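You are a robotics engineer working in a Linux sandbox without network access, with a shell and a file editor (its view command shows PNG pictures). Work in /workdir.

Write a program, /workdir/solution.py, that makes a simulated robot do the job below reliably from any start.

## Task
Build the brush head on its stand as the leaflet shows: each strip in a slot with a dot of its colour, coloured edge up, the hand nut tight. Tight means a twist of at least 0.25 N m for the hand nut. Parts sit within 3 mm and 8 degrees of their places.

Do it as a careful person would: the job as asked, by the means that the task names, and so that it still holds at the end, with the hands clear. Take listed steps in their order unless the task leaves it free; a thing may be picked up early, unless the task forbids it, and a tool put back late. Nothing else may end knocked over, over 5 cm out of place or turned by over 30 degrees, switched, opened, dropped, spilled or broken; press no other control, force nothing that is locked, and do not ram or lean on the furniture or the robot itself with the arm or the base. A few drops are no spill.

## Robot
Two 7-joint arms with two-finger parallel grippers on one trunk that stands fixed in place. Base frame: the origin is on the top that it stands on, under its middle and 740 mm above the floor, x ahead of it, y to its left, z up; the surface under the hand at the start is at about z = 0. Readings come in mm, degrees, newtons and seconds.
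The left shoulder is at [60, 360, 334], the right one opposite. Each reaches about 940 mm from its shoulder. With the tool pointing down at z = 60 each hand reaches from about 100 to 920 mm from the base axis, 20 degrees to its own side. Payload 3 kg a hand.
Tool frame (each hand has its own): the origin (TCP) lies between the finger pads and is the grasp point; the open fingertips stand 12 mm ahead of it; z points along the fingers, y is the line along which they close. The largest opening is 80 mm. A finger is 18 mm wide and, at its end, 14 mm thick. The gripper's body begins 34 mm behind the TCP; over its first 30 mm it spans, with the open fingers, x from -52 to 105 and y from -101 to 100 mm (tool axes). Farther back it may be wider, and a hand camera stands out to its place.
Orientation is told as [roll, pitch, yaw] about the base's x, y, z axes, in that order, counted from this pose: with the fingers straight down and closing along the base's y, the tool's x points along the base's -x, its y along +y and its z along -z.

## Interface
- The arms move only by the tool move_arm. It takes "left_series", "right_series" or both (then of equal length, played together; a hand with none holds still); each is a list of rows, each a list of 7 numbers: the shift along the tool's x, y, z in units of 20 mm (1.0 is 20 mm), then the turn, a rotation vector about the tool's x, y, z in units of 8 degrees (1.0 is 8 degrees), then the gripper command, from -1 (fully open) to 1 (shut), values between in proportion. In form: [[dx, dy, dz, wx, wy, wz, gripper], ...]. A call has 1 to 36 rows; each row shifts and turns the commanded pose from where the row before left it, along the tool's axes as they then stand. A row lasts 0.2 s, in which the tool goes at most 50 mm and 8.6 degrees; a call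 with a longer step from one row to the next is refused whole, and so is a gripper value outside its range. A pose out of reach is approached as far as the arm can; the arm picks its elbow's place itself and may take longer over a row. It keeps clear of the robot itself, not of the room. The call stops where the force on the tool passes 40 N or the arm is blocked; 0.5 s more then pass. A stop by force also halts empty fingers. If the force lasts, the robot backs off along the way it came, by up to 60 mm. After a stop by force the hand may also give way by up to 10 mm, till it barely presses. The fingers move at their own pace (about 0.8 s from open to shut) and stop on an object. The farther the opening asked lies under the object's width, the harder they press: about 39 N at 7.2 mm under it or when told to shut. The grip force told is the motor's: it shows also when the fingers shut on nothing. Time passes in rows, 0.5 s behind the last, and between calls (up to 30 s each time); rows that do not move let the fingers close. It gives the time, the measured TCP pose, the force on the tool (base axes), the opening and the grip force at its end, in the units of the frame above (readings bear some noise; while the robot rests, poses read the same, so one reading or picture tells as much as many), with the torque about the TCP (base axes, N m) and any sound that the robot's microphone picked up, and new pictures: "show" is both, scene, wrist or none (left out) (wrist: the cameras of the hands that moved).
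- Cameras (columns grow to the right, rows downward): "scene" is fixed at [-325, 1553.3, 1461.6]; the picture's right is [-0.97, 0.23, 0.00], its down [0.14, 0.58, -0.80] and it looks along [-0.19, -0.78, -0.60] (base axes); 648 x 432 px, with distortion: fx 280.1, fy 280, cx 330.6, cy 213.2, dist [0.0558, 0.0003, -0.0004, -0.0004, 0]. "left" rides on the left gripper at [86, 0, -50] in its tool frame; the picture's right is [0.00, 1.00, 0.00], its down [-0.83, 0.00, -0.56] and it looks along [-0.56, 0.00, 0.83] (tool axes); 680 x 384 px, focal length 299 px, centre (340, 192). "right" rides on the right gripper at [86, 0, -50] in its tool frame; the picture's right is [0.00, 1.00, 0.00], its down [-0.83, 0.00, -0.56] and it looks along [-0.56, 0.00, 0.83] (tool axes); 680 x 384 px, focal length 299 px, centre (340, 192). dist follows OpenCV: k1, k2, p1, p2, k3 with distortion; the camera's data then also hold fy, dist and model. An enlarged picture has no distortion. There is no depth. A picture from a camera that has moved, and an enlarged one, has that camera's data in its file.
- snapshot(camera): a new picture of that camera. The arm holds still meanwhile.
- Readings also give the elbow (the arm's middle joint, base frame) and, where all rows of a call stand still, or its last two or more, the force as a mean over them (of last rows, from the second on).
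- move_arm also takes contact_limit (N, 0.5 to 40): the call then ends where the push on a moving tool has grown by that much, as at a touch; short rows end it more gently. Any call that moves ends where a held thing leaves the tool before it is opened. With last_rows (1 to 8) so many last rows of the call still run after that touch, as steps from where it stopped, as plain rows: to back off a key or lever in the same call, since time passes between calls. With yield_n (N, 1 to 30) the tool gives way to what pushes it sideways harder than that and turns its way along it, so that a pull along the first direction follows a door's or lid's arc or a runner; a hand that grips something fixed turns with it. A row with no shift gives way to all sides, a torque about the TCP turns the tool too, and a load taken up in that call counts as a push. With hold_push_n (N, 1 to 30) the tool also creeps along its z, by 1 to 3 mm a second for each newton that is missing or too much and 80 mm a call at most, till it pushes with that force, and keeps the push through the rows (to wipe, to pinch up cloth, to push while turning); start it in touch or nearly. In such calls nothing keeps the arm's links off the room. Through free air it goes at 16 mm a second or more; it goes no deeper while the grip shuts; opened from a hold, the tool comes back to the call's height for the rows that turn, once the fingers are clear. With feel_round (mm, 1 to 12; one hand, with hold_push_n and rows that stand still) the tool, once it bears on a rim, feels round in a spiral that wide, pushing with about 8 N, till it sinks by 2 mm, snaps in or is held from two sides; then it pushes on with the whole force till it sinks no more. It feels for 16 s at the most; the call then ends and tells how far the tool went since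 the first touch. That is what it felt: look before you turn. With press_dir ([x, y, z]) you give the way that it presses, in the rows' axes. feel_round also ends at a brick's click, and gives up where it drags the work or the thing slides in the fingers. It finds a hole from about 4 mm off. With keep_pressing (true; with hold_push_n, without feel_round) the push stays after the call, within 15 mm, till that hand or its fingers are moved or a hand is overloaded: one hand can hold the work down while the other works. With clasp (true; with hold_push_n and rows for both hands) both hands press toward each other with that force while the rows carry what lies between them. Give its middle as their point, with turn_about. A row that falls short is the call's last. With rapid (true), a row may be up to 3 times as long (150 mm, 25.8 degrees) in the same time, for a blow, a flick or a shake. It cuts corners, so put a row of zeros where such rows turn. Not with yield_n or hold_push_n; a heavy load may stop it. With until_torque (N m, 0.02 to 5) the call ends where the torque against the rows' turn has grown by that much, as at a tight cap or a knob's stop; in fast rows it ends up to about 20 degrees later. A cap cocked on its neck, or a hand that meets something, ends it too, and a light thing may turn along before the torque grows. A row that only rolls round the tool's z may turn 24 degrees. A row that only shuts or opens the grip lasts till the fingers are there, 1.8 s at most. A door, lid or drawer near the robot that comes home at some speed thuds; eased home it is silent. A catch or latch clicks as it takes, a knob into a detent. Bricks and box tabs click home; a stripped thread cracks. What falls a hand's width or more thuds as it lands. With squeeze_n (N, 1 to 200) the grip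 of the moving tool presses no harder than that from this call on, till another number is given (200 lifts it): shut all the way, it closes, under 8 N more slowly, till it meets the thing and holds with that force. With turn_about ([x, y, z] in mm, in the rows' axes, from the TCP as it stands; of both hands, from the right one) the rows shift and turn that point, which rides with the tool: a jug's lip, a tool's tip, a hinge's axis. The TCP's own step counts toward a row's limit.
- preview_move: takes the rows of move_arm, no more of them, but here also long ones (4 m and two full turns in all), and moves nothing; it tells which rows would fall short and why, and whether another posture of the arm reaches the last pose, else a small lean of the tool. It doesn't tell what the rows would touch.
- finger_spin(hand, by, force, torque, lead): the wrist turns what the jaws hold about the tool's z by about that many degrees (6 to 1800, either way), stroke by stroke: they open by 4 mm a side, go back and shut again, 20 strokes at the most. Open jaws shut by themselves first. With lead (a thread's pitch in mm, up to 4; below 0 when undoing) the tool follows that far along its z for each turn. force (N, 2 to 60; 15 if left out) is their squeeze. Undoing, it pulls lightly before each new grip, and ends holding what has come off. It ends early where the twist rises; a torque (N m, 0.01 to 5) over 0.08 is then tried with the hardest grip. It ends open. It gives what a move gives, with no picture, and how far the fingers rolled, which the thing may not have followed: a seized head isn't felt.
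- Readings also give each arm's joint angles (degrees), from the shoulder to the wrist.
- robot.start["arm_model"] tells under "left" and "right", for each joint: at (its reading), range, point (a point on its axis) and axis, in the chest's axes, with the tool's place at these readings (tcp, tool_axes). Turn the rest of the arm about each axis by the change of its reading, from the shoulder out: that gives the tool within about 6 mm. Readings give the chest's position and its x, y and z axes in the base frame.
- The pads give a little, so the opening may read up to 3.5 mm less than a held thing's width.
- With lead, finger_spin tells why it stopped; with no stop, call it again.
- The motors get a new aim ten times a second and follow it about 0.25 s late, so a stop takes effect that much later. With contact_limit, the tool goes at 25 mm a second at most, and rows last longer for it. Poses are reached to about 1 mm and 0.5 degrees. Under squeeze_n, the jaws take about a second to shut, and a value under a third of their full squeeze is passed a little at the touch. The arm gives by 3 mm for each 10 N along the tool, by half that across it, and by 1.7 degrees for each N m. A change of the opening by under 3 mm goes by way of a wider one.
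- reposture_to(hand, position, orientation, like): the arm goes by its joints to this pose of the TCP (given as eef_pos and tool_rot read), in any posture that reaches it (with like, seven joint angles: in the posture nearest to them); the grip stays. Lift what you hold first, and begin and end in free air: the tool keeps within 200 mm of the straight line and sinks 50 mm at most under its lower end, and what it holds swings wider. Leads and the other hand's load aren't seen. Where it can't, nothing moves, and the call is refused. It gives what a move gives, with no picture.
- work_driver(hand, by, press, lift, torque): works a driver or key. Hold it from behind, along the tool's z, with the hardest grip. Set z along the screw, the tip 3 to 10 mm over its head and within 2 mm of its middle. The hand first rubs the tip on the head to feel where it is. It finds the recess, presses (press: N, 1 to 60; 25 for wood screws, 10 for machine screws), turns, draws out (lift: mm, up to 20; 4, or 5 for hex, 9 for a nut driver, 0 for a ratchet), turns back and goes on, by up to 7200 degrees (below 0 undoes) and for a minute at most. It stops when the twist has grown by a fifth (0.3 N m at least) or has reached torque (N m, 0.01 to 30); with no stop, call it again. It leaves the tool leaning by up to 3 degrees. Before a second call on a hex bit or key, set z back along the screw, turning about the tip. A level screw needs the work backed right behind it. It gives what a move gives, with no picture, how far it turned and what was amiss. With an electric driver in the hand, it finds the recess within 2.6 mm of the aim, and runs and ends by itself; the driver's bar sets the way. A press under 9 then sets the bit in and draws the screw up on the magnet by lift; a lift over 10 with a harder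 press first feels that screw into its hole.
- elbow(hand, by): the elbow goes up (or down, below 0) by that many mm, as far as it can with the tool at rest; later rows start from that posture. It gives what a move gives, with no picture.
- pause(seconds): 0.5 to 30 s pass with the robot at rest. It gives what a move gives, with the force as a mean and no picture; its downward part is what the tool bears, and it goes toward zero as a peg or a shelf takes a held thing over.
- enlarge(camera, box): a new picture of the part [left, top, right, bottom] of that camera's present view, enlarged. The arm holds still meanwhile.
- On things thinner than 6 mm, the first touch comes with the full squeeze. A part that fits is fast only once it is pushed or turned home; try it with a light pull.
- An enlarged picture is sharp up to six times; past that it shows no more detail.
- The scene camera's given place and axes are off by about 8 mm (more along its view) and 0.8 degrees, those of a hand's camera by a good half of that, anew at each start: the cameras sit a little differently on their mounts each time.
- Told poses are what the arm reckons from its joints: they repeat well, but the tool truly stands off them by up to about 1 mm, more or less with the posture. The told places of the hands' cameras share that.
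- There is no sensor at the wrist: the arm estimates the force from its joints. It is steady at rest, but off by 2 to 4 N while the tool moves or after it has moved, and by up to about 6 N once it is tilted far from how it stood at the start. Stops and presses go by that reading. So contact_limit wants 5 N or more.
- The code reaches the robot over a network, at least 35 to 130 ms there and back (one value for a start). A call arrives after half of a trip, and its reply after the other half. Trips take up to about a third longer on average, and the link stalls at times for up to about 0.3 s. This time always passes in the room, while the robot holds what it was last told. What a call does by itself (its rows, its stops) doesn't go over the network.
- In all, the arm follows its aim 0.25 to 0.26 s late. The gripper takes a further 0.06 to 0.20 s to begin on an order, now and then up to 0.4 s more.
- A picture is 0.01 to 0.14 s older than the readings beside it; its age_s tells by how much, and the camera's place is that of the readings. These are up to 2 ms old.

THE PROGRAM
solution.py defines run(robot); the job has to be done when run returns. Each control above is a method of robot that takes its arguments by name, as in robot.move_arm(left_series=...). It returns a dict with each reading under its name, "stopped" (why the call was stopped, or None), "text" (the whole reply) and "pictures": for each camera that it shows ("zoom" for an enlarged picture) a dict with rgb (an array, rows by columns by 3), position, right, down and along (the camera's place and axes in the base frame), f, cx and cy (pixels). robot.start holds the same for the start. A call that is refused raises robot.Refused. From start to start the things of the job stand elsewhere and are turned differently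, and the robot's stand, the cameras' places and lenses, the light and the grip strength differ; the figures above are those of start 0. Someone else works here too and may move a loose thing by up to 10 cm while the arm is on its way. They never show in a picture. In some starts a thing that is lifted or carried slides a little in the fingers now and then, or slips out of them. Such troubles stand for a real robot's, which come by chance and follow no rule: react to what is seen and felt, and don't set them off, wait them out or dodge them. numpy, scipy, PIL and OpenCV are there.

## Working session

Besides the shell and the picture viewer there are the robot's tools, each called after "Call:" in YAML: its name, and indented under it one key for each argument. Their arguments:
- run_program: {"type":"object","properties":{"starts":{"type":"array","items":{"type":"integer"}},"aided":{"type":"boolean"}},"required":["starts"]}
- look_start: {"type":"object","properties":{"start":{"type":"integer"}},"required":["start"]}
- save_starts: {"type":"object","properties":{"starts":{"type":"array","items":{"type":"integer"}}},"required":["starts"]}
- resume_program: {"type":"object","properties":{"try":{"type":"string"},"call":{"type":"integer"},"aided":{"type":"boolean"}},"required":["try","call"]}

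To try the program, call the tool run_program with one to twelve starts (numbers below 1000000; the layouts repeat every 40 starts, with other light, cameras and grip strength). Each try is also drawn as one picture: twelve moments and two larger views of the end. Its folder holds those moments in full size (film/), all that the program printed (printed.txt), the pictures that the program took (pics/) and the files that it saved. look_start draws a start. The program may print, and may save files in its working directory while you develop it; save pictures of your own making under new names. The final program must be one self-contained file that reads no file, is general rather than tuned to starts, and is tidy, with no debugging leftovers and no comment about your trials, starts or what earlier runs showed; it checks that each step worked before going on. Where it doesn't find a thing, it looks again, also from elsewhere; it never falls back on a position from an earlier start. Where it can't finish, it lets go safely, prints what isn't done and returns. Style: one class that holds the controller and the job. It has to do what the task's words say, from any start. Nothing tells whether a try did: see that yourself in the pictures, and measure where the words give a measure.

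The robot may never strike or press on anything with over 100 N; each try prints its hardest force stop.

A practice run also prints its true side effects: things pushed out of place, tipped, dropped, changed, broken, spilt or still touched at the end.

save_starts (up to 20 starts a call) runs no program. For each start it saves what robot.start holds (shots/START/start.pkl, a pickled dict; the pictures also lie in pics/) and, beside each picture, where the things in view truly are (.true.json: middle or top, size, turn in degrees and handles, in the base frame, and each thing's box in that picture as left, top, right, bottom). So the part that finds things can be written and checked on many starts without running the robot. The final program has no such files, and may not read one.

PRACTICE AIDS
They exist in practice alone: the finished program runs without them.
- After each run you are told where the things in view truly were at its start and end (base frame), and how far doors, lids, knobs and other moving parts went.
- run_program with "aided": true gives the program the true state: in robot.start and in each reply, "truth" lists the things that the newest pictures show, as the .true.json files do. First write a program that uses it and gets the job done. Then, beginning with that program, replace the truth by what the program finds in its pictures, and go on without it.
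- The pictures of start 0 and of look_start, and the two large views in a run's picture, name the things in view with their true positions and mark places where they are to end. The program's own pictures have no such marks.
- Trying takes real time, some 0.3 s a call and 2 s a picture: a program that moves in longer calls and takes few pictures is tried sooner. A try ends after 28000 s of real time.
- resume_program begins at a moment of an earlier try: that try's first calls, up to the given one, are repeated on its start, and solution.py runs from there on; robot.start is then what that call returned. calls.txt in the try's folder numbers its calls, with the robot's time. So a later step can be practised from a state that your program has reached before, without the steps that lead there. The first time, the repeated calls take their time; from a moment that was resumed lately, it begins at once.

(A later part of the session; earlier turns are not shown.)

```bash
cd /workdir; ls; ls dev; wc -l src/*; cat src/10_head.py src/20_motion.py
```

```text
dev
pics
runs
shots
solution.py
src
start0
tab.py
tab2.py
base.py
build.sh
collect.py
data.py
ed.py
fails.sh
hook.py
ins.py
kin.py
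lg.sh
lib.py
mont.py
rep.py
show.py
t_base.py
t_base2.py
t_bias.py
t_cal.py
t_cal2.py
t_cal3.py
t_col.py
t_fing.py
t_inh.py
t_m.py
t_near.py
t_near2.py
t_plan.py
t_plan2.py
t_rec.py
t_res.py
t_res2.py
t_rs.py
t_rs2.py
t_seed.py
t_seed2.py
t_self.py
t_strip.py
t_tip.py
t_v.py
x_probe.py
x_probe2.py
  114 src/10_head.py
  397 src/20_motion.py
   71 src/30_camera.py
  206 src/40_fit.py
  344 src/50_find.py
  324 src/60_grasp.py
  271 src/70_job.py
 1727 total
"""Builds the sanding brush head on its stand with two arms and their hand cameras.

Lengths are in mm and angles in degrees; poses are 4 x 4 matrices in the base frame.
"""
from types import SimpleNamespace as Record

import cv2
import numpy as np
from scipy.spatial.transform import Rotation

HANDS = ("left", "right")
X, Y, Z = np.eye(3)
DOWN = np.diag([-1.0, 1.0, -1.0, 1.0])
PARKED = np.array([0.0, -30, 0, 80, 0, 80, 0])
CARRY_HEIGHT = 215.0
WOBBLE = (0.3, 0.3, 0.3, 0.04, 0.04, 0.04)

# The kit, from the leaflet and the parts' sizes. Radius and height of the round parts:
ROUND = {"ring": (16.0, 16.0), "flange": (28.0, 8.0), "hub": (29.0, 50.0), "washer": (15.0, 4.0), "nut": (20.0, 16.0)}
BORE = {"ring": 9.15, "flange": 9.1, "washer": 5.35, "nut": 5.4}
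CHAMFER = {"ring": 0.14, "flange": 0.12, "washer": 0.115, "nut": 0.1}
DOT_RADIUS = 13.17
STRIP = np.array([58.0, 9.4, 49.5])
COLOURS = ("red", "blue")
STEPS = ("ring", "flange", "hub") + ("red",) * 4 + ("blue",) * 4 + ("flange", "ring", "washer", "nut")
NAMES = {"ring": "spacer ring", "flange": "end flange", "hub": "hub", "red": "red strip", "blue": "blue strip",
         "washer": "washer", "nut": "hand nut"}
THREAD_PITCH, TIGHT = 1.5, 0.5
# Heights over the underside of the stand:
PLATE, COLLAR, HUB_MIDDLE, SHOULDER, TIP = 18.0, 30.0, 79.2, 126.0, 146.0
BOARD_TOP, POST_TOP = 12.0, 20.0
GRID = 2.0
SLOT_RADIUS, LEAD_IN = 46.8, 0.7
MOST_LEAN = 53

# How many mm of its height the pads should cover on each part, best first.
OVERLAPS = {"ring": (14, 11, 8), "flange": (6.4, 5.2, 9, 13), "hub": (24, 18, 12), "washer": (7.5, 6, 2.6), "nut": (12, 9.5, 7),
            "red": (19, 14.5, 10.5, 7.8), "blue": (19, 14.5, 10.5, 7.8)}
# How far a part may lean in the fingers and still be mounted without a new grip.
MOST_PITCH = {"ring": 24, "flange": 16, "hub": 16, "washer": 24, "nut": 4, "red": 40, "blue": 40}
# Offsets along the seat's x and y for further tries when a part doesn't go on.
NUDGES = ((0, 0), (0.8, 0), (-0.8, 0), (0, 0.9), (0, -0.9), (1.6, 0), (-1.6, 0), (0.8, 0.9), (0.8, -0.9))


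def shift(x=0.0, y=0.0, z=0.0):
    pose = np.eye(4)
    pose[:3, 3] = x, y, z
    return pose


def turn(axis, angle):
    pose = np.eye(4)
    pose[:3, :3] = Rotation.from_rotvec(np.multiply(axis, angle), degrees=True).as_matrix()
    return pose


def apply(pose, points):
    return points @ np.swapaxes(pose[..., :3, :3], -1, -2) + pose[..., None, :3, 3]


def unit(vectors):
    return vectors / np.maximum(np.linalg.norm(vectors, axis=-1, keepdims=True), 1e-9)


def tilt_of(pose):
    return np.degrees(np.arccos(np.clip(pose[..., 2, 2], -1, 1)))


def yaw_of(pose):
    return np.degrees(np.arctan2(pose[..., 1, 0], pose[..., 0, 0]))


def ramp(values, start, end):
    return np.clip((values - start) / (end - start), 0, 1)


def wrap(angle, period=360.0):
    return (angle + period / 2) % period - period / 2


def estimate(pose, sigma, kind=None):
    """An uncertain pose, with the spread of its shifts and turns along its own axes."""
    return Record(kind=kind, pose=pose, prior=pose, sigma=np.array(sigma, float), share=0.0, seen=0)


inv = np.linalg.inv


class BrushHeadJob:
    """The controller of both arms and the job that they do."""

    def __init__(self, robot):
        self.robot = robot
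        self.now = robot.start
        self.arm = {hand: self.read_arm_model(hand) for hand in HANDS}
        self.aim = {hand: self.tcp(hand) for hand in HANDS}
        self.jaw = {hand: 80.0 for hand in HANDS}
        self.lens = {hand: estimate(np.eye(4), (5, 5, 5, 0.8, 0.8, 0.8)) for hand in HANDS}
        self.mount = {hand: inv(self.tcp(hand)) @ self.told_camera(self.now["pictures"][hand]) for hand in HANDS}
        self.frame = np.shape(self.now["pictures"]["left"]["rgb"])[:2]
        self.focal = self.now["pictures"]["left"]["f"]
        self.wood = {}
        self.parked = set()
        self.builders = HANDS
        self.held = None
        self.board = None
        self.leaflet = None
        self.stand = None
        self.loose = []
        self.built = []
        self.setbacks = []
        self.last_seen = None
        self.outlines = {}

    # ------------------------------------------------------------------ kinematics

    def read_arm_model(self, hand):
        model, chest = self.now["arm_model"][hand], np.array(self.now["chest position"])
        axes = unit(np.array(model["axis"]))
        tool = shift(*(np.array(model["tcp"]) + chest))
        tool[:3, :3] = Rotation.from_matrix(np.array(model["tool_axes"]).T).as_matrix()
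        low, high = np.array(model["range"]).T
        points = np.array(model["point"]) + chest
        return Record(at=np.array(model["at"]), low=low, high=high, points=points, shoulder=points[0], axes=axes,
                      cross=np.array([np.cross(np.eye(3), axis) for axis in axes]), tool=tool)

    def forward(self, hand, joints):
        """Tool poses, and a point and the direction of each joint's axis, for rows of joint angles."""
        arm = self.arm[hand]
        angles = np.radians(joints - arm.at)[..., None, None]
        turns = np.eye(3) + np.sin(angles) * arm.cross + (1 - np.cos(angles)) * (arm.cross @ arm.cross)
        link = np.tile(np.eye(4), (len(joints), 1, 1))
        points, axes = [], []
        for i in range(7):
            points.append(link[:, :3, :3] @ arm.points[i] + link[:, :3, 3])
            axes.append(link[:, :3, :3] @ arm.axes[i])
            link[:, :3, :3] = link[:, :3, :3] @ turns[:, i]
            link[:, :3, 3] = points[-1] - link[:, :3, :3] @ arm.points[i]
        return link @ arm.tool, np.stack(points, 1), np.stack(axes, 1)

    def inverse(self, hand, poses, joints, rounds=16):
        """Damped least squares from the given postures; gives the postures and which of them reach their pose."""
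        low, high = self.arm[hand].low + 2.5, self.arm[hand].high - [2.5, 2.5, 2.5, 0.8, 2.5, 2.5, 2.5]
        for _ in range(rounds):
            tool, points, axes = self.forward(hand, joints)
            twist = Rotation.from_matrix(poses[:, :3, :3] @ tool[:, :3, :3].transpose(0, 2, 1)).as_rotvec()
            error = np.hstack([(poses[:, :3, 3] - tool[:, :3, 3]) / 300, twist])
            reached = np.linalg.norm(error, axis=1) < 0.002
            if reached.all():
                break
            jacobian = np.concatenate([np.cross(axes, tool[:, None, :3, 3] - points) / 300, axes], 2)
            weighted = jacobian * np.clip(np.minimum(joints - low, high - joints) / 4, 0.03, 1)[..., None]
            gain = np.linalg.solve(jacobian.transpose(0, 2, 1) @ weighted + 1e-4 * np.eye(6), error[..., None])
            step = np.degrees((weighted @ gain)[..., 0])
            joints = np.clip(joints + step * np.minimum(1, 25 / (np.abs(step).max(1, keepdims=True) + 1e-9)), low, high)
        return joints, reached

    def first_postures(self, hand, poses, swivel):
        """Guesses with the arm pointing at each pose, the elbow swung aside by swivel and the wrist rolled to fit."""
        arm = self.arm[hand]
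        wrist = poses[:, :3, 3] - 200 * poses[:, :3, 2] - arm.shoulder
        bearing = np.degrees(np.arctan2(wrist[:, 1], wrist[:, 0])) * np.sign(arm.axes[0, 2])
        far = np.clip((np.hypot(wrist[:, 0], wrist[:, 1]) - 300) / 450, 0, 1)
        joints = np.outer(1 - far, [0, -20, 0, 160, 0, 45, 0]) + np.outer(far, [0, 45, 0, 70, 0, 65, 0])
        joints[:, 0] = bearing + swivel * np.where(joints[:, 1] > 0, 0.7, 0.9)
        joints[:, 2] = -swivel
        tool, _, axes = self.forward(hand, joints)
        across = np.cross(tool[:, :3, 1], poses[:, :3, 1])
        roll = np.degrees(np.arctan2((across * axes[:, 6]).sum(1), (tool[:, :3, 1] * poses[:, :3, 1]).sum(1)))
        middle = (arm.low[6] + arm.high[6]) / 2
        joints[:, 6] = middle + wrap(roll - middle)
        return np.clip(joints, arm.low + 5, arm.high - 5)

    # ------------------------------------------------------------------ solids and clearance

    @staticmethod
    def solid(pose, half_x, half_y, half_z, radius=0.0):
        """A box about the pose whose upright edges are rounded outward by radius: a cylinder if it has no width."""
        return Record(pose=pose, back=inv(pose), half=np.array([half_x, half_y, half_z]), radius=radius)

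    @staticmethod
    def gap(points, solids):
        """Signed distance from each point to the nearest solid."""
        nearest = np.full(points.shape[:-1], 1e3, np.float32)
        for solid in solids:
            local = points @ solid.back[:3, :3].T.astype(np.float32) + solid.back[:3, 3].astype(np.float32)
            x, y, z = np.moveaxis(np.abs(local) - solid.half.astype(np.float32), -1, 0)
            side = np.hypot(np.maximum(x, 0), np.maximum(y, 0)) + np.minimum(np.maximum(x, y), 0) - solid.radius
            nearest = np.minimum(nearest, np.hypot(np.maximum(side, 0), np.maximum(z, 0))
                                 + np.minimum(np.maximum(side, z), 0))
        return nearest

    def part_solids(self, kind, pose):
        if kind in COLOURS:
            return [self.solid(pose, *STRIP / 2)]
        if kind == "stand":
            return [self.solid(pose @ shift(z=COLLAR / 2), 0, 0, COLLAR / 2, 22),
                    self.solid(pose @ shift(z=SHOULDER / 2), 6, 6, SHOULDER / 2),
                    self.solid(pose @ shift(z=TIP / 2), 0, 0, TIP / 2, 5)]
        return [self.solid(pose, 0, 0, ROUND[kind][1] / 2, ROUND[kind][0])]

    def rack_pose(self, colour, index):
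        """Where a strip stands in its rack on the kit board."""
        return self.board @ shift(44 * index - 22, 160 if colour == "red" else -160, BOARD_TOP + STRIP[2] / 2) @ turn(Z, -90)

    def ground(self):
        """The bench, the kit board and the stand's plate."""
        bench = self.solid(shift(300, 0, -50), 1000, 2000, 50)
        return [bench] if self.board is None else [bench, self.solid(self.board, 130, 290, BOARD_TOP), self.plate()]

    def plate(self):
        return self.solid(self.stand.pose @ shift(z=PLATE / 2), 65, 65, PLATE / 2)

    def racks(self):
        return [self.solid(self.rack_pose(colour, i) @ shift(z=-STRIP[2] / 2), 30, 11, 10) for colour in COLOURS for i in range(4)]

    def post(self):
        return self.solid(self.board @ shift(-90, 45), 0, 0, POST_TOP, 9)

    def leaflet_solid(self):
        """The leaning leaflet; as long as it isn't found, a wall where it could stand."""
        if self.leaflet is None:
            return self.solid(self.board @ shift(155) @ turn(Y, 27) @ shift(150, 0, 148), 150, 300, 152)
        return self.solid(self.leaflet @ turn(Y, 27) @ shift(150, 0, 148), 150, 222, 152)

    def fixtures(self):
        """The racks, the washer's post, the leaflet, the wall and the things of the neighbouring job."""
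        if self.board is None:
            return [self.solid(shift(700), 250, 2000, 270), self.solid(shift(300), 200, 2000, 160),
                    self.solid(shift(1185), 500, 2000, 2000)]
        return self.racks() + [
            self.solid(self.board @ shift(895), 500, 2000, 2000),
            self.leaflet_solid(), self.solid(self.board @ shift(-90, 45, BOARD_TOP), 20, 20, 2), self.post(),
            self.solid(self.board @ shift(-25, -620), 102, 297, 19),
            self.solid(self.board @ shift(130, -615), 16, 302, 63),
            self.solid(self.board @ shift(300, -900), 150, 300, 280)]

    def things(self, without=()):
        """The solids of the spindle and of all known parts."""
        parts = [part for part in [self.stand] + self.loose + self.built
                 if part is not None and part is not self.held and not any(part is other for other in without)]
        return [solid for part in parts for solid in self.part_solids(part.kind, part.pose)]

    def column(self, hand, radius=99):
        """The room that has to be left round the foot and the column of an arm."""
        foot = shift(*self.arm[hand].shoulder[:2])
        return [self.solid(foot @ shift(-25), 25, 0, 150, radius), self.solid(foot, 0, 0, 400, 66)]

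    def trunk(self):
        return [self.solid(shift(-60), 0, 0, 1100, 64), self.solid(shift(-60), 0, 0, 40, 85)]

    def body(self, hand=None):
        """The robot's fixed parts, which a hand has to keep clear of; it may come nearer to its own arm's foot."""
        return self.trunk() + [solid for one in HANDS for solid in self.column(one, 87 if one == hand else 99)]

    @staticmethod
    def box_points(low, high, spacing):
        """Points on the faces of a box."""
        axes = [np.linspace(a, b, int(np.ceil((b - a) / spacing)) + 1) for a, b in zip(low, high)]
        grid = np.stack(np.meshgrid(*axes), -1).reshape(-1, 3)
        return grid[(np.isclose(grid, low) | np.isclose(grid, high)).any(1)]

    def finger_points(self, opening):
        finger = np.vstack([self.box_points((-9, 0, -6), (9, 14, 12), 5),
                            self.box_points((-10, 9, -16), (10, 20, -14), 7),
                            self.box_points((-11, 14, -34), (11, 26, -22), 8)]) + Y * opening / 2
        return np.vstack([finger, finger * [1, -1, 1]])

    def palm_points(self):
        return np.vstack([self.box_points((-21, -100, -34), (21, 100, -34), 9),
                          self.box_points((-28, -103, -100), (28, 103, -48), 20),
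                          self.box_points((-54, -18, -86), (-31, 18, -48), 10),
                          self.box_points((68, -16, -86), (107, 16, -49), 12),
                          self.box_points((30, -6, -100), (68, 6, -72), 14)])

    def part_points(self, kind, pose):
        """Points on the surface of a part."""
        solid = self.part_solids(kind, pose)[0]
        half = solid.half + [solid.radius, solid.radius, 0]
        points = self.box_points(-half, half, 8)
        if solid.radius:
            points[:, :2] /= np.maximum(1, np.hypot(points[:, 0], points[:, 1]) / solid.radius)[:, None]
        return apply(solid.pose, points)

    def link_gap(self, hand, joints):
        """How far the links of the arm stay from the room, the trunk, its own column and the other arm."""
        tool, points, _ = self.forward(hand, joints)
        elbow, wrist, roll = points[:, 3:4], points[:, 4:5], points[:, 6:7]
        along = np.linspace(0, 1, 7)[:, None]
        links = np.concatenate([elbow + (wrist - elbow) * along, roll, (roll + points[:, 5:6]) / 2], 1)
        others = self.fixtures() + self.things() + self.trunk() + self.column(self.other(hand))
        shoulder = self.arm[self.other(hand)].shoulder
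        palm = np.abs(apply(tool, np.outer(np.linspace(-70, 70, 5), Y) - 70 * Z) - shoulder)
        housing = apply(tool, -225 * Z[None])
        return np.min([self.gap(np.hstack([links, housing]), others).min(1) - 58,
                       self.gap(links[:, 2:], self.column(hand)).min(1) - 52,
                       np.linalg.norm(links - shoulder, axis=2).min(1) - 198,
                       np.linalg.norm(np.maximum(palm - 62 * Y, 0), axis=2).min(1) - 130], 0)

    def hand_cost(self, hand, poses, opening, target=None, leeway=0.0):
        """The cost of tool poses by how close the hand comes to things; infinite where it could touch."""
        shape = poses.shape[:-2]
        poses = poses.reshape(-1, 4, 4).astype(np.float32)
        fingers = apply(poses, self.finger_points(opening).astype(np.float32))
        palm = apply(poses, self.palm_points().astype(np.float32))
        centres = poses[:, :3, 3]

        def least(points, solids, reach):
            return self.gap(points, [s for s in solids if self.gap(centres, [s]).min() < reach]).min(1)

        margins = [(least(fingers, self.ground(), 80), 1.2, 1.5),
                   (least(fingers, self.fixtures() + self.things([target]), 90) + leeway, 1.5, 6.0),
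                   (least(palm, self.fixtures() + self.things() + self.ground(), 170) + leeway, 2.0, 8.0),
                   (least(palm, self.body(hand), 170) + leeway, 0.0, 15.0)]
        cost = sum(np.where(gap < need, np.inf, 12 * np.clip((wish - gap) / wish, 0, 1) ** 2) for gap, need, wish in margins)
        return cost.reshape(shape)

    def setback_cost(self, hand, paths):
        """The cost of paths that pass poses where this hand has failed before."""
        cost = np.zeros(len(paths))
        for pose in (pose for who, pose in self.setbacks if who == hand):
            offsets = inv(pose) @ paths
            alike = (np.linalg.norm(offsets[..., :3, 3], axis=-1) < 20) & (np.trace(offsets, axis1=-2, axis2=-1) > 3.88)
            cost += 25 * alike.any(1)
        return cost

    def arm_cost(self, hand, paths):
        """The cost of the best posture that follows each path, and that posture at the path's first pose."""
        arm = self.arm[hand]
        best, first = np.full(len(paths), np.inf), np.zeros((len(paths), 7))
        for swivel in (0, 30, -30, 60, -60):
            rows = np.flatnonzero(best > 8 + 0.3 * max(abs(swivel) - 30, 0))
            if not len(rows):
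                break
            joints = self.first_postures(hand, paths[rows, -1], swivel)
            cost = np.zeros(len(rows))
            for k in reversed(range(paths.shape[1])):
                joints, reached = self.inverse(hand, paths[rows, k], joints)
                slack = np.minimum(joints - arm.low, arm.high - joints)
                slack[:, 3] = np.minimum(slack[:, 3], joints[:, 3] - 32)
                room = self.link_gap(hand, joints)
                here = (12 * (np.clip(1 - slack / 16, 0, None) ** 2).sum(1) + 10 * np.clip(1 - room / 25, 0, 1)
                        + 0.05 * np.abs(joints[:, 4]))
                cost = np.maximum(cost, np.where(reached & (room > 0), here, np.inf))
            cost += 0.1 * abs(swivel)
            better = cost < best[rows]
            best[rows[better]], first[rows[better]] = cost[better], joints[better]
        return best + self.setback_cost(hand, paths), first

    def plan(self, hand, paths, costs, opening, target=None, enough=4):
        """The cheapest ways to follow one of the paths (rows of tool poses), best first."""
        paths, costs, ways = np.asarray(paths), np.asarray(costs, float), []
        order = np.argsort(costs, kind="stable")
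        for begin in range(0, len(order), 150):
            rows = order[begin:begin + 150]
            if len(ways) >= enough and ways[enough // 2].cost <= costs[rows[0]] + 2:
                break
            near = self.hand_cost(hand, paths[rows, -1], opening, target)
            rows, near = rows[np.isfinite(near)], near[np.isfinite(near)]
            if len(rows):
                arm, joints = self.arm_cost(hand, paths[rows])
                ways += [Record(hand=hand, index=row, path=paths[row], joints=joints[i], cost=costs[row] + near[i] + arm[i],
                                checked=False) for i, row in enumerate(rows) if np.isfinite(arm[i])]
            ways.sort(key=lambda way: way.cost)
            ways = self.with_free_course(ways, opening, target, enough)
        return ways[:enough]

    def with_free_course(self, ways, opening, target, enough):
        """Drops the leading ways on which the hand would touch something before their last pose."""
        kept = []
        for i, way in enumerate(ways):
            if len(kept) == enough:
                return kept + ways[i:]
            if not way.checked:
                course = [pose for a, b in zip(way.path, way.path[1:]) for pose in self.between(a, b, 14)[:-1]]
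                way.checked = not course or np.isfinite(self.hand_cost(way.hand, np.array(course), opening, target)).all()
            if way.checked:
                kept.append(way)
        return kept

    @staticmethod
    def between(start, end, step):
        """Poses along the straight way from start to end, without the start."""
        twist = Rotation.from_matrix(start[:3, :3].T @ end[:3, :3]).as_rotvec(degrees=True)
        move = end[:3, 3] - start[:3, 3]
        count = int(np.ceil(max(np.linalg.norm(move) / step, np.linalg.norm(twist) / 8, 0.5)))
        return [shift(*move * k / count) @ start @ turn(twist, k / count) for k in range(1, count + 1)]

    # ------------------------------------------------------------------ motion

    @staticmethod
    def other(hand):
        return HANDS[1 - HANDS.index(hand)]

    def tcp(self, hand):
        pose = shift(*self.now[hand + "_eef_pos"])
        pose[:3, :3] = Rotation.from_euler("xyz", self.now[hand + "_tool_rot"], degrees=True).as_matrix()
        return pose @ DOWN

    def joints(self, hand):
        return np.array(self.now[hand + "_joint angles"], float)

    def rows(self, hand, poses):
        """The rows of move_arm that lead from the commanded pose through the poses."""
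        rows, last = [], self.aim[hand]
        for pose in poses:
            step = inv(last) @ pose
            twist = Rotation.from_matrix(step[:3, :3]).as_rotvec(degrees=True)
            rows.append([float(value) for value in (*step[:3, 3] / 20, *twist / 8, 1 - self.jaw[hand] / 40)])
            last = pose
        return rows

    def move(self, hand, target, step=35.0, **options):
        """Moves the tool straight to the target; tells whether it got there without a stop."""
        self.parked.discard(hand)
        poses = self.between(self.aim[hand], target, step)
        for begin in range(0, len(poses), 36):
            batch, start = poses[begin:begin + 36], self.aim[hand]
            self.now = self.robot.move_arm(**{hand + "_series": self.rows(hand, batch)}, **options)
            here, stop = self.tcp(hand), self.now["stopped"]
            if stop and "on the row's line" in stop:
                way = batch[-1][:3, 3] - start[:3, 3]
                share = np.clip((here[:3, 3] - start[:3, 3]) @ way / max(way @ way, 1e-9), 0, 1)
                self.aim[hand] = shift(*start[:3, 3] + share * way - batch[-1][:3, 3]) @ batch[int(share * (len(batch) - 1))]
                self.aim[hand][:3, 3] = start[:3, 3] + share * way
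                return False
            if stop or np.linalg.norm(here[:3, 3] - batch[-1][:3, 3]) > 6:
                self.aim[hand] = here
                return False
            self.aim[hand] = batch[-1]
        return True

    def set_jaws(self, hand, opening):
        self.jaw[hand] = float(np.clip(opening, 0, 80))
        self.now = self.robot.move_arm(**{hand + "_series": self.rows(hand, [self.aim[hand]])})

    def spin(self, hand, sense, torque):
        """Spins the nut down (1) or up (-1) its thread till something stops it; gives the reason."""
        for _ in range(3):
            self.now = self.robot.finger_spin(hand=hand, by=1200 * sense, force=15, torque=torque, lead=THREAD_PITCH * sense)
            self.aim[hand], self.jaw[hand] = self.tcp(hand), self.now[hand + "_opening"]
            if self.now["stopped"]:
                break
        return self.now["stopped"] or ""

    def in_reach(self, hand, poses):
        """Asks the robot whether the arm can follow the poses from where it stands."""
        return "fall short" not in self.robot.preview_move(**{hand + "_series": self.rows(hand, poses)})["text"]

    def reposture(self, hand, joints, pose=None):
        pose = self.forward(hand, joints[None])[0][0] if pose is None else pose
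        angles = Rotation.from_matrix((pose @ DOWN)[:3, :3]).as_euler("xyz", degrees=True)
        try:
            self.now = self.robot.reposture_to(hand=hand, position=pose[:3, 3].tolist(), orientation=angles.tolist(),
                                               like=joints.tolist())
        except self.robot.Refused:
            return False
        self.parked.discard(hand)
        arrived = not self.now["stopped"] and np.linalg.norm(self.tcp(hand)[:3, 3] - pose[:3, 3]) < 4
        self.aim[hand] = pose if arrived else self.tcp(hand)
        return arrived

    def sweep_is_free(self, hand, start, end):
        """Whether the arm and its load stay clear of the room while the joints go evenly from start to end."""
        postures = np.linspace(start, end, 20)
        poses, links = self.forward(hand, postures)[0], self.link_gap(hand, postures)
        points = [self.finger_points(self.jaw[hand])[::4], self.palm_points()[::2]]
        if self.held is not None and self.held.hand == hand:
            points.append(self.part_points(self.held.kind, self.held.in_hand))
        gaps = self.gap(apply(poses, np.vstack(points)), self.ground() + self.fixtures() + self.things()).min(1)
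        return gaps.min() > min(20.0, gaps[0] - 3, gaps[-1] - 3) and links.min() > min(0.0, links[0], links[-1]) - 3

    def swing(self, hand, joints, pose=None):
        """Goes by the joints to a posture, over a raised posture if the direct way is barred."""
        start = self.joints(hand)
        if self.sweep_is_free(hand, start, joints) and self.reposture(hand, joints, pose):
            return True
        for share in (0.25, 0.5, 0.8):
            start = self.joints(hand)
            over = (start + joints) / 2
            over[1:6] += share * (PARKED - over)[1:6]
            if self.sweep_is_free(hand, start, over) and self.sweep_is_free(hand, over, joints):
                return self.reposture(hand, over) and self.reposture(hand, joints, pose)
        return False

    def rise(self, hand, height=CARRY_HEIGHT):
        """Lifts the tool to the height, backing out along its fingers if it cannot go straight up."""
        here = self.aim[hand]
        lift = height - here[2, 3]
        if lift < 3:
            return
        ways = [shift(z=lift) @ here, here @ shift(z=lift / min(here[2, 2], -0.5))]
        self.move(hand, next((way for way in ways if self.in_reach(hand, [way])), ways[0]))

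    def park(self, hand):
        if hand not in self.parked:
            self.rise(hand)
            if not (self.swing(hand, PARKED) or self.swing(hand, PARKED)):
                raise RuntimeError(f"the {hand} arm cannot get out of the way")
            self.parked.add(hand)

    def enter(self, way):
        """Brings the arm to the first pose of a planned way; tells whether it can follow the rest."""
        self.park(self.other(way.hand))
        self.rise(way.hand, min(CARRY_HEIGHT, way.path[0][2, 3]))
        if self.swing(way.hand, way.joints, way.path[0]) and (len(way.path) == 1 or self.in_reach(way.hand, way.path[1:])):
            return True
        if not self.now["stopped"] or "left the tool" not in self.now["stopped"]:
            self.setbacks.append((way.hand, way.path[0]))
        return False
```

```bash
cd /workdir; cat src/30_camera.py src/40_fit.py
```

```text
    # ------------------------------------------------------------------ cameras

    @staticmethod
    def told_camera(picture):
        pose = shift(*picture["position"])
        axes = np.column_stack([picture["right"], picture["down"], picture["along"]])
        pose[:3, :3] = Rotation.from_matrix(axes).as_matrix()
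        return pose

    def shot(self, hand, picture):
        image = cv2.GaussianBlur(np.asarray(picture["rgb"], np.float32), (0, 0), 0.7)
        return Record(hand=hand, image=image, told=self.told_camera(picture), wobble=estimate(np.eye(4), WOBBLE), f=picture["f"],
                      centre=np.array([picture["cx"], picture["cy"]]) - 0.5, tool=self.tcp(hand),
                      opening=self.now[hand + "_opening"])

    def camera(self, shot):
        return shot.told @ self.lens[shot.hand].pose @ shot.wobble.pose

    def project(self, shot, points):
        local = apply(inv(self.camera(shot)), np.atleast_2d(points))
        return shot.centre + shot.f * local[..., :2] / np.maximum(local[..., 2:], 1.0)

    def cast(self, shot, pixels, height):
        """Where the rays through the pixels meet the level plane at the height."""
        camera, pixels = self.camera(shot), np.atleast_2d(pixels)
        rays = np.column_stack([(pixels - shot.centre) / shot.f, np.ones(len(pixels))]) @ camera[:3, :3].T
        return camera[:3, 3] + rays * (height - camera[2, 3]) / np.minimum(rays[:, 2:], -1e-3)

    def settle(self, hand):
        self.now = self.robot.move_arm(**{hand + "_series": self.rows(hand, [self.aim[hand]])})

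    def wide_shot(self, hand):
        return self.shot(hand, self.robot.snapshot(camera=hand)["pictures"][hand])

    def close_shot(self, hand, point, reach):
        """An enlarged picture that shows reach mm round the point."""
        size = np.array(self.frame[::-1], float)
        local = apply(inv(self.tcp(hand) @ self.mount[hand] @ self.lens[hand].pose), np.atleast_2d(point))[0]
        depth = max(local[2], 30.0)
        half = size / size[1] * np.clip(self.focal * reach / depth, size[1] / 12, size[1] / 2)
        middle = np.clip(size / 2 + self.focal * local[:2] / depth, half, size - half)
        box = [float(value) for value in (*middle - half, *middle + half)]
        return self.shot(hand, self.robot.enlarge(camera=hand, box=box)["pictures"]["zoom"])

    def view_pose(self, hand, target, distance, slant, yaw):
        """The tool pose from which the camera sees the target, slanted from straight above, clear of the fingers."""
        sight = self.mount[hand][:3, :3] @ unit(np.array([0, -0.15, 1]))
        pose = turn(Z, yaw) @ turn(Y, np.degrees(np.arctan2(-sight[0], sight[2])) - slant) @ DOWN
        pose[:3, 3] = target - pose[:3, :3] @ (self.mount[hand][:3, 3] + distance * sight)
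        return pose

    def bearing(self, hand, point):
        offset = np.asarray(point)[:2] - self.arm[hand].shoulder[:2]
        return np.degrees(np.arctan2(offset[1], offset[0]))

    def go_look(self, hands, target, distance, slant=0.0, yaw=0.0):
        """Takes one of the hands to a view as near to the wished one as it can; gives that hand, or None."""
        ways = []
        for hand in hands:
            options = [(a, b, c) for a in (0, 60, -50) for b in (0, 15, -15, 30) for c in (0, 25, -25, 50, -50)]
            paths = [[self.view_pose(hand, target, distance + a, slant + b, self.bearing(hand, target) + yaw + c)]
                     for a, b, c in options]
            costs = [0.08 * abs(a) + 0.4 * abs(b) + 0.2 * abs(c) + 1e3 * (path[0][2, 3] < CARRY_HEIGHT - 25)
                     + 4 * (hand in self.parked) for (a, b, c), path in zip(options, paths)]
            ways += [way for way in self.plan(hand, paths, costs, 80, enough=3) if way.cost < 1e3]
        for way in sorted(ways, key=lambda way: way.cost):
            if self.enter(way):
                self.settle(way.hand)
                return way.hand
        return None

    # ------------------------------------------------------------------ outlines of the things

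    @staticmethod
    def edges(starts, ends, first, second, spacing, smooth=False):
        """Samples along straight edges: point, direction, the normals of both faces, and 1 if only a silhouette."""
        rows = []
        for start, end, one, other in zip(*np.broadcast_arrays(*np.atleast_2d(starts, ends, first, second))):
            count = max(1, round(np.linalg.norm(end - start) / spacing))
            rows += [[*start + (end - start) * (k + 0.5) / count, *unit(end - start), *one, *other, smooth]
                     for k in range(count)]
        return np.array(rows)

    @staticmethod
    def polygon(radius, sides):
        """The corners of a regular polygon whose sides touch the circle, one of them on the x axis."""
        angles = (np.arange(sides) + 0.5) * 2 * np.pi / sides
        return radius / np.cos(np.pi / sides) * np.column_stack([np.cos(angles), np.sin(angles), 0 * angles])

    def loop(self, corners, face, spacing):
        """An outline that lies in a face, such as the rim of a hole."""
        return self.edges(corners, np.roll(corners, -1, 0), face, face, spacing)

    def prism(self, corners, low, high, spacing, underside=True):
        following = np.roll(corners, -1, 0)
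        sides = unit(np.cross(following - corners, Z))
        rows = [self.edges(corners + high * Z, following + high * Z, Z, sides, spacing),
                self.edges(corners + low * Z, corners + high * Z, np.roll(sides, 1, 0), sides, spacing, len(corners) > 8)]
        if underside:
            rows.append(self.edges(corners + low * Z, following + low * Z, -Z, sides, spacing))
        return np.vstack(rows)

    @staticmethod
    def turned(rows, count):
        """The samples repeated evenly round the z axis."""
        turns = [turn(Z, 360 * k / count)[:3, :3] for k in range(count)]
        return np.vstack([np.column_stack([(rows[:, :12].reshape(-1, 3) @ one.T).reshape(-1, 12), rows[:, 12]]) for one in turns])

    def hub_outline(self):
        radius, top = ROUND["hub"][0], ROUND["hub"][1] / 2 * Z
        slot = np.array([[28.9, 2.42, 0], [25.1, 2.42, 0], [24.7, 4.9, 0], [17.07, 4.9, 0]]) + top
        slot = np.vstack([slot, slot[::-1] * [1, -1, 1]])
        body = self.prism(self.polygon(radius, 40), -top[2], top[2], 6)
        body = body[(np.abs(wrap(np.degrees(np.arctan2(body[:, 1], body[:, 0])), 45)) > 3) | (body[:, 12] > 0)]
        lips = self.edges(slot[[0, -1]], slot[[0, -1]] - 2 * top, X, X, 8)
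        sector = np.vstack([self.edges(slot[:-1], slot[1:], Z, Z, 3), lips,
                            self.edges(slot[:-1] - 2 * top, slot[1:] - 2 * top, -Z, -Z, 3),
                            self.loop(self.polygon(2.75, 8) + DOT_RADIUS * X + top, Z, 3)])
        return np.vstack([body, self.turned(sector, 8), self.loop(self.polygon(6.3, 4) + top, Z, 3)])

    def strip_outline(self):
        top, rows = STRIP[2] / 2, []
        for side in (Y, -Y):
            cap, flap, head = 4.7 * side + top * Z, 4.5 * side - top * Z, 4.6 * side - 29 * X
            rows += [self.edges(cap - 16 * X, cap + 28.8 * X, Z, side, 3),
                     self.edges(flap - 16 * X, flap + 28.8 * X, -Z, side, 4),
                     self.edges(flap - 10 * X, flap - 10 * X + (2 * top - 1) * Z, side, side, 4),
                     self.edges(flap + 28.8 * X, flap + 28.8 * X + 2 * top * Z, X, side, 4),
                     self.edges(head + (top - 0.25) * Z, head + (top - 0.25) * Z + 7 * X, Z, side, 2.5),
                     self.edges(head + (top - 0.25) * Z, head + (1.5 - top) * Z, -X, side, 4)]
        for x, z, first, second in ((-16, top, Z, Z), (28.8, top, Z, X), (-29, top - 0.25, Z, -X),
                                    (-29, 0.45 - top, -Z, -X), (-10, -top, -Z, -Z), (28.8, -top, -Z, X)):
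            rows.append(self.edges(np.array([x, 4.6, z]), np.array([x, -4.6, z]), first, second, 1.5))
        return np.vstack(rows)

    def stand_outline(self):
        rounding, rows = 2.5, []
        for angle in np.radians(np.arange(15, 180, 30)):
            normals = [np.sin(a) * X + np.cos(a) * Z for a in (angle - np.pi / 12, angle + np.pi / 12)]
            middle = (65 - rounding) * X + (PLATE - rounding if angle < np.pi / 2 else rounding) * Z
            middle = middle + rounding * unit(sum(normals))
            rows.append(self.edges(middle - 60 * Y, middle + 60 * Y, *normals, 8, True))
        thread = self.prism(self.polygon(4.95, 16), SHOULDER, TIP - 3, 3, False)
        return np.vstack([self.turned(np.vstack(rows), 4), self.prism(self.polygon(22, 36), PLATE, COLLAR - 1, 6, False),
                          self.prism(self.polygon(6, 4), COLLAR, SHOULDER - 1.5, 6, False), thread[thread[:, 12] > 0],
                          self.prism(self.polygon(4.1, 16), TIP - 1.8, TIP, 2)])

    def round_outline(self, kind):
        radius, top = ROUND[kind][0] - CHAMFER[kind], ROUND[kind][1] / 2 - CHAMFER[kind]
        rows = [self.loop(self.polygon(BORE[kind], 24) + top * face, face, 3) for face in (Z, -Z)]
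        if kind == "nut":
            rows += [self.prism(self.polygon(radius * np.cos(np.pi / 8), 8), top - 11.8, top, 3),
                     self.loop(self.polygon(12, 24) - top * Z, -Z, 3)]
        else:
            rows.append(self.prism(self.polygon(radius, 40), -top, top, 3))
        return np.vstack(rows)

    def outline(self, kind):
        if kind not in self.outlines:
            special = {"red": self.strip_outline, "blue": self.strip_outline, "hub": self.hub_outline, "stand": self.stand_outline}
            self.outlines[kind] = special[kind]() if kind in special else self.round_outline(kind)
        return self.outlines[kind]

    # ------------------------------------------------------------------ fitting outlines to pictures

    def facing(self, shot, kind, pose):
        """The samples of an outline that are turned to the camera."""
        rows = self.outline(kind)
        sight = unit((inv(pose) @ self.camera(shot))[:3, 3] - rows[:, :3])
        one, other = (rows[:, 6:9] * sight).sum(1), (rows[:, 9:12] * sight).sum(1)
        shown = np.where(rows[:, 12] > 0, one * other < 0, np.maximum(one, other) > 0.12)
        return rows[shown & (np.abs((rows[:, 3:6] * sight).sum(1)) < 0.97)]

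    def finger_solids(self, shot):
        blocks = ((3, 9, 7, 7, 9), (-14, 10, 13, 7, 9), (-30, 11, 20, 7, 9))
        return [self.solid(shot.tool @ shift(0, side * (shot.opening / 2 + out), z), half_x, half_y, half_z)
                for side in (1, -1) for z, half_x, out, half_y, half_z in blocks]

    def in_view(self, shot, points, screens):
        """Which points lie in the picture with none of the solids before them."""
        pixels, eye = self.project(shot, points), self.camera(shot)[:3, 3]
        shown = ((pixels > 4) & (pixels < np.array(shot.image.shape[1::-1]) - 5)).all(1)
        rays = points[shown, None] + unit(eye - points[shown])[:, None] * np.arange(3, 150, 3.0)[:, None]
        if shown.any():
            near = [solid for solid in screens if self.gap(rays[:, ::6], [solid]).min() < 10]
            shown[shown] = self.gap(rays, near).min(1) > -0.4
        ahead = apply(inv(self.camera(shot)), points)
        on_hand = apply(inv(shot.tool), eye + unit(points - eye)[:, None] * np.arange(50, 135, 3.0)[:, None])
        fingers = self.gap(apply(shot.tool, on_hand), self.finger_solids(shot)) < 0.6
        before = np.arange(50, 135, 3.0) < np.linalg.norm(ahead, axis=1)[:, None] - 2
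        return shown & (ahead[:, 2] > 20) & ~(fingers & before).any(1)

    def visible(self, shot, part):
        rows = self.facing(shot, part.kind, part.pose)
        screens = self.things(without=[part] if part.kind != "stand" else []) + self.racks() + [self.plate()]
        if self.held is not None and self.held is not part and self.held.hand == shot.hand:
            screens += self.part_solids(self.held.kind, shot.tool @ self.held.in_hand)
        return rows[self.in_view(shot, apply(part.pose, rows[:, :3]), screens)]

    def trace(self, shot, pose, rows):
        """The samples' pixels, their unit normals in the picture, and the pixels to a mm."""
        points = apply(pose, rows[:, :3])
        pixels = self.project(shot, points)
        along = unit(self.project(shot, points + rows[:, 3:6] @ pose[:3, :3].T) - pixels)
        return pixels, along[:, ::-1] * [1, -1], shot.f / np.linalg.norm(pose[:3, 3] - self.camera(shot)[:3, 3])

    def match(self, shot, part, rows, reach):
        """The picture's nearest clear edge within reach mm of each sample."""
        pixels, normals, scale = self.trace(shot, part.pose, rows)
        span = max(reach * scale, 2.0)
        offsets = np.arange(-np.ceil(span) - 2, np.ceil(span) + 2.1, 1.0)
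        beside = np.linspace(-1, 1, 5)[:, None, None, None] * np.clip(0.7 * scale, 0.7, 4) * normals[:, None, ::-1] * [1, -1]
        grid = (pixels[:, None] + offsets[:, None] * normals[:, None] + beside).astype(np.float32)
        profile = np.mean([cv2.remap(shot.image, *np.moveaxis(layer, -1, 0), cv2.INTER_CUBIC, borderMode=cv2.BORDER_REPLICATE)
                           for layer in grid], 0)
        slope = np.linalg.norm(profile[:, 2:] - profile[:, :-2], axis=2)
        before, here, after = slope[:, :-2], slope[:, 1:-1], slope[:, 2:]
        contrast = here / (profile[:, 2:-2].mean(2) + 40)
        merit = np.sqrt(np.minimum(contrast, 0.6)) * np.exp(-(offsets[2:-2] / span) ** 2)
        merit *= (here >= before) & (here > after) & (contrast > 0.05)
        best = np.arange(len(rows)), merit.argmax(1)
        offset = offsets[2:-2][best[1]] + 0.5 * (before - after)[best] / np.minimum((before - 2 * here + after)[best], -1e-6)
        found = merit[best] > 0
        return Record(shot=shot, part=part, points=rows[found, :3], normals=normals[found], scale=scale, span=span,
                      pixels=(pixels + offset[:, None] * normals)[found], count=len(rows),
                      strength=np.minimum(contrast[best][found] / 0.15, 1))

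    def coarse_match(self, shot, part):
        """The part's outline as a whole, matched to where it lies best on the picture's edges."""
        rows = self.facing(shot, part.kind, part.pose)[::6]
        pixels, normals, scale = self.trace(shot, self.rank_poses(shot, part.kind, [part.pose], 26)[0][1], rows)
        return Record(shot=shot, part=part, points=rows[:, :3], normals=normals, scale=scale, span=50 * scale, pixels=pixels,
                      strength=1.0)

    def misfit(self, match):
        """How far, in pixels, each matched sample lies from its edge."""
        return ((self.project(match.shot, apply(match.part.pose, match.points)) - match.pixels) * match.normals).sum(1)

    def adjust(self, matches, unknowns):
        """One robust Gauss-Newton step of the unknown poses, each held by its prior."""
        place = {id(unknown): slice(6 * i, 6 * i + 6) for i, unknown in enumerate(unknowns)}
        weights = np.concatenate([np.concatenate([u.sigma[:3], np.radians(u.sigma[3:])]) ** -2.0 for u in unknowns])
        drifts = [inv(unknown.prior) @ unknown.pose for unknown in unknowns]
        normal = np.diag(weights)
        slope = weights * np.concatenate([[*d[:3, 3], *Rotation.from_matrix(d[:3, :3]).as_rotvec()] for d in drifts])
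        for match in matches:
            shot, relative = match.shot, inv(self.camera(match.shot)) @ match.part.pose
            local, error = apply(relative, match.points), self.misfit(match)
            pull = shot.f / local[:, 2:] * np.column_stack([match.normals, -(match.normals * local[:, :2]).sum(1) / local[:, 2]])
            own = pull @ relative[:3, :3]
            seen = -np.hstack([pull, np.cross(local, pull)])
            blocks = [(place.get(id(unknown)), block) for unknown, block in (
                (match.part, np.hstack([own, np.cross(match.points, own)])), (shot.wobble, seen), (self.lens[shot.hand], seen))]
            noise = np.hypot(0.25, 0.08 * match.scale) * np.sqrt(max(1, len(error) / 25))
            weight = match.strength / (1 + (error / (0.3 * match.span)) ** 2) ** 2 / noise ** 2
            for rows, one in (block for block in blocks if block[0]):
                slope[rows] += one.T @ (weight * error)
                for columns, other in (block for block in blocks if block[0]):
                    normal[rows, columns] += one.T @ (weight[:, None] * other)
        for unknown, step in zip(unknowns, np.linalg.solve(normal, -slope).reshape(-1, 6)):
            unknown.pose = unknown.pose @ shift(*step[:3]) @ turn(step[3:], np.degrees(1))

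    def fit(self, shots, parts, reaches, also=()):
        """Moves the parts (and also the other unknowns) till their outlines lie on the pictures' edges.

        Each part gets the share of its visible outline that was found.
        """
        for reach in reaches:
            seen = [(shot, part, self.visible(shot, part)) for shot in shots for part in parts]
            matches = [self.match(shot, part, rows, reach) for shot, part, rows in seen if len(rows) >= 12]
            for _ in range(3):
                self.adjust(matches, [*parts, *also])
        for part in parts:
            own = [match for match in matches if match.part is part]
            found = sum(match.strength[np.abs(self.misfit(match)) < 0.7 + 0.25 * match.scale].sum() for match in own)
            part.seen = sum(match.count for match in own)
            part.share = found / max(part.seen, 1)
```

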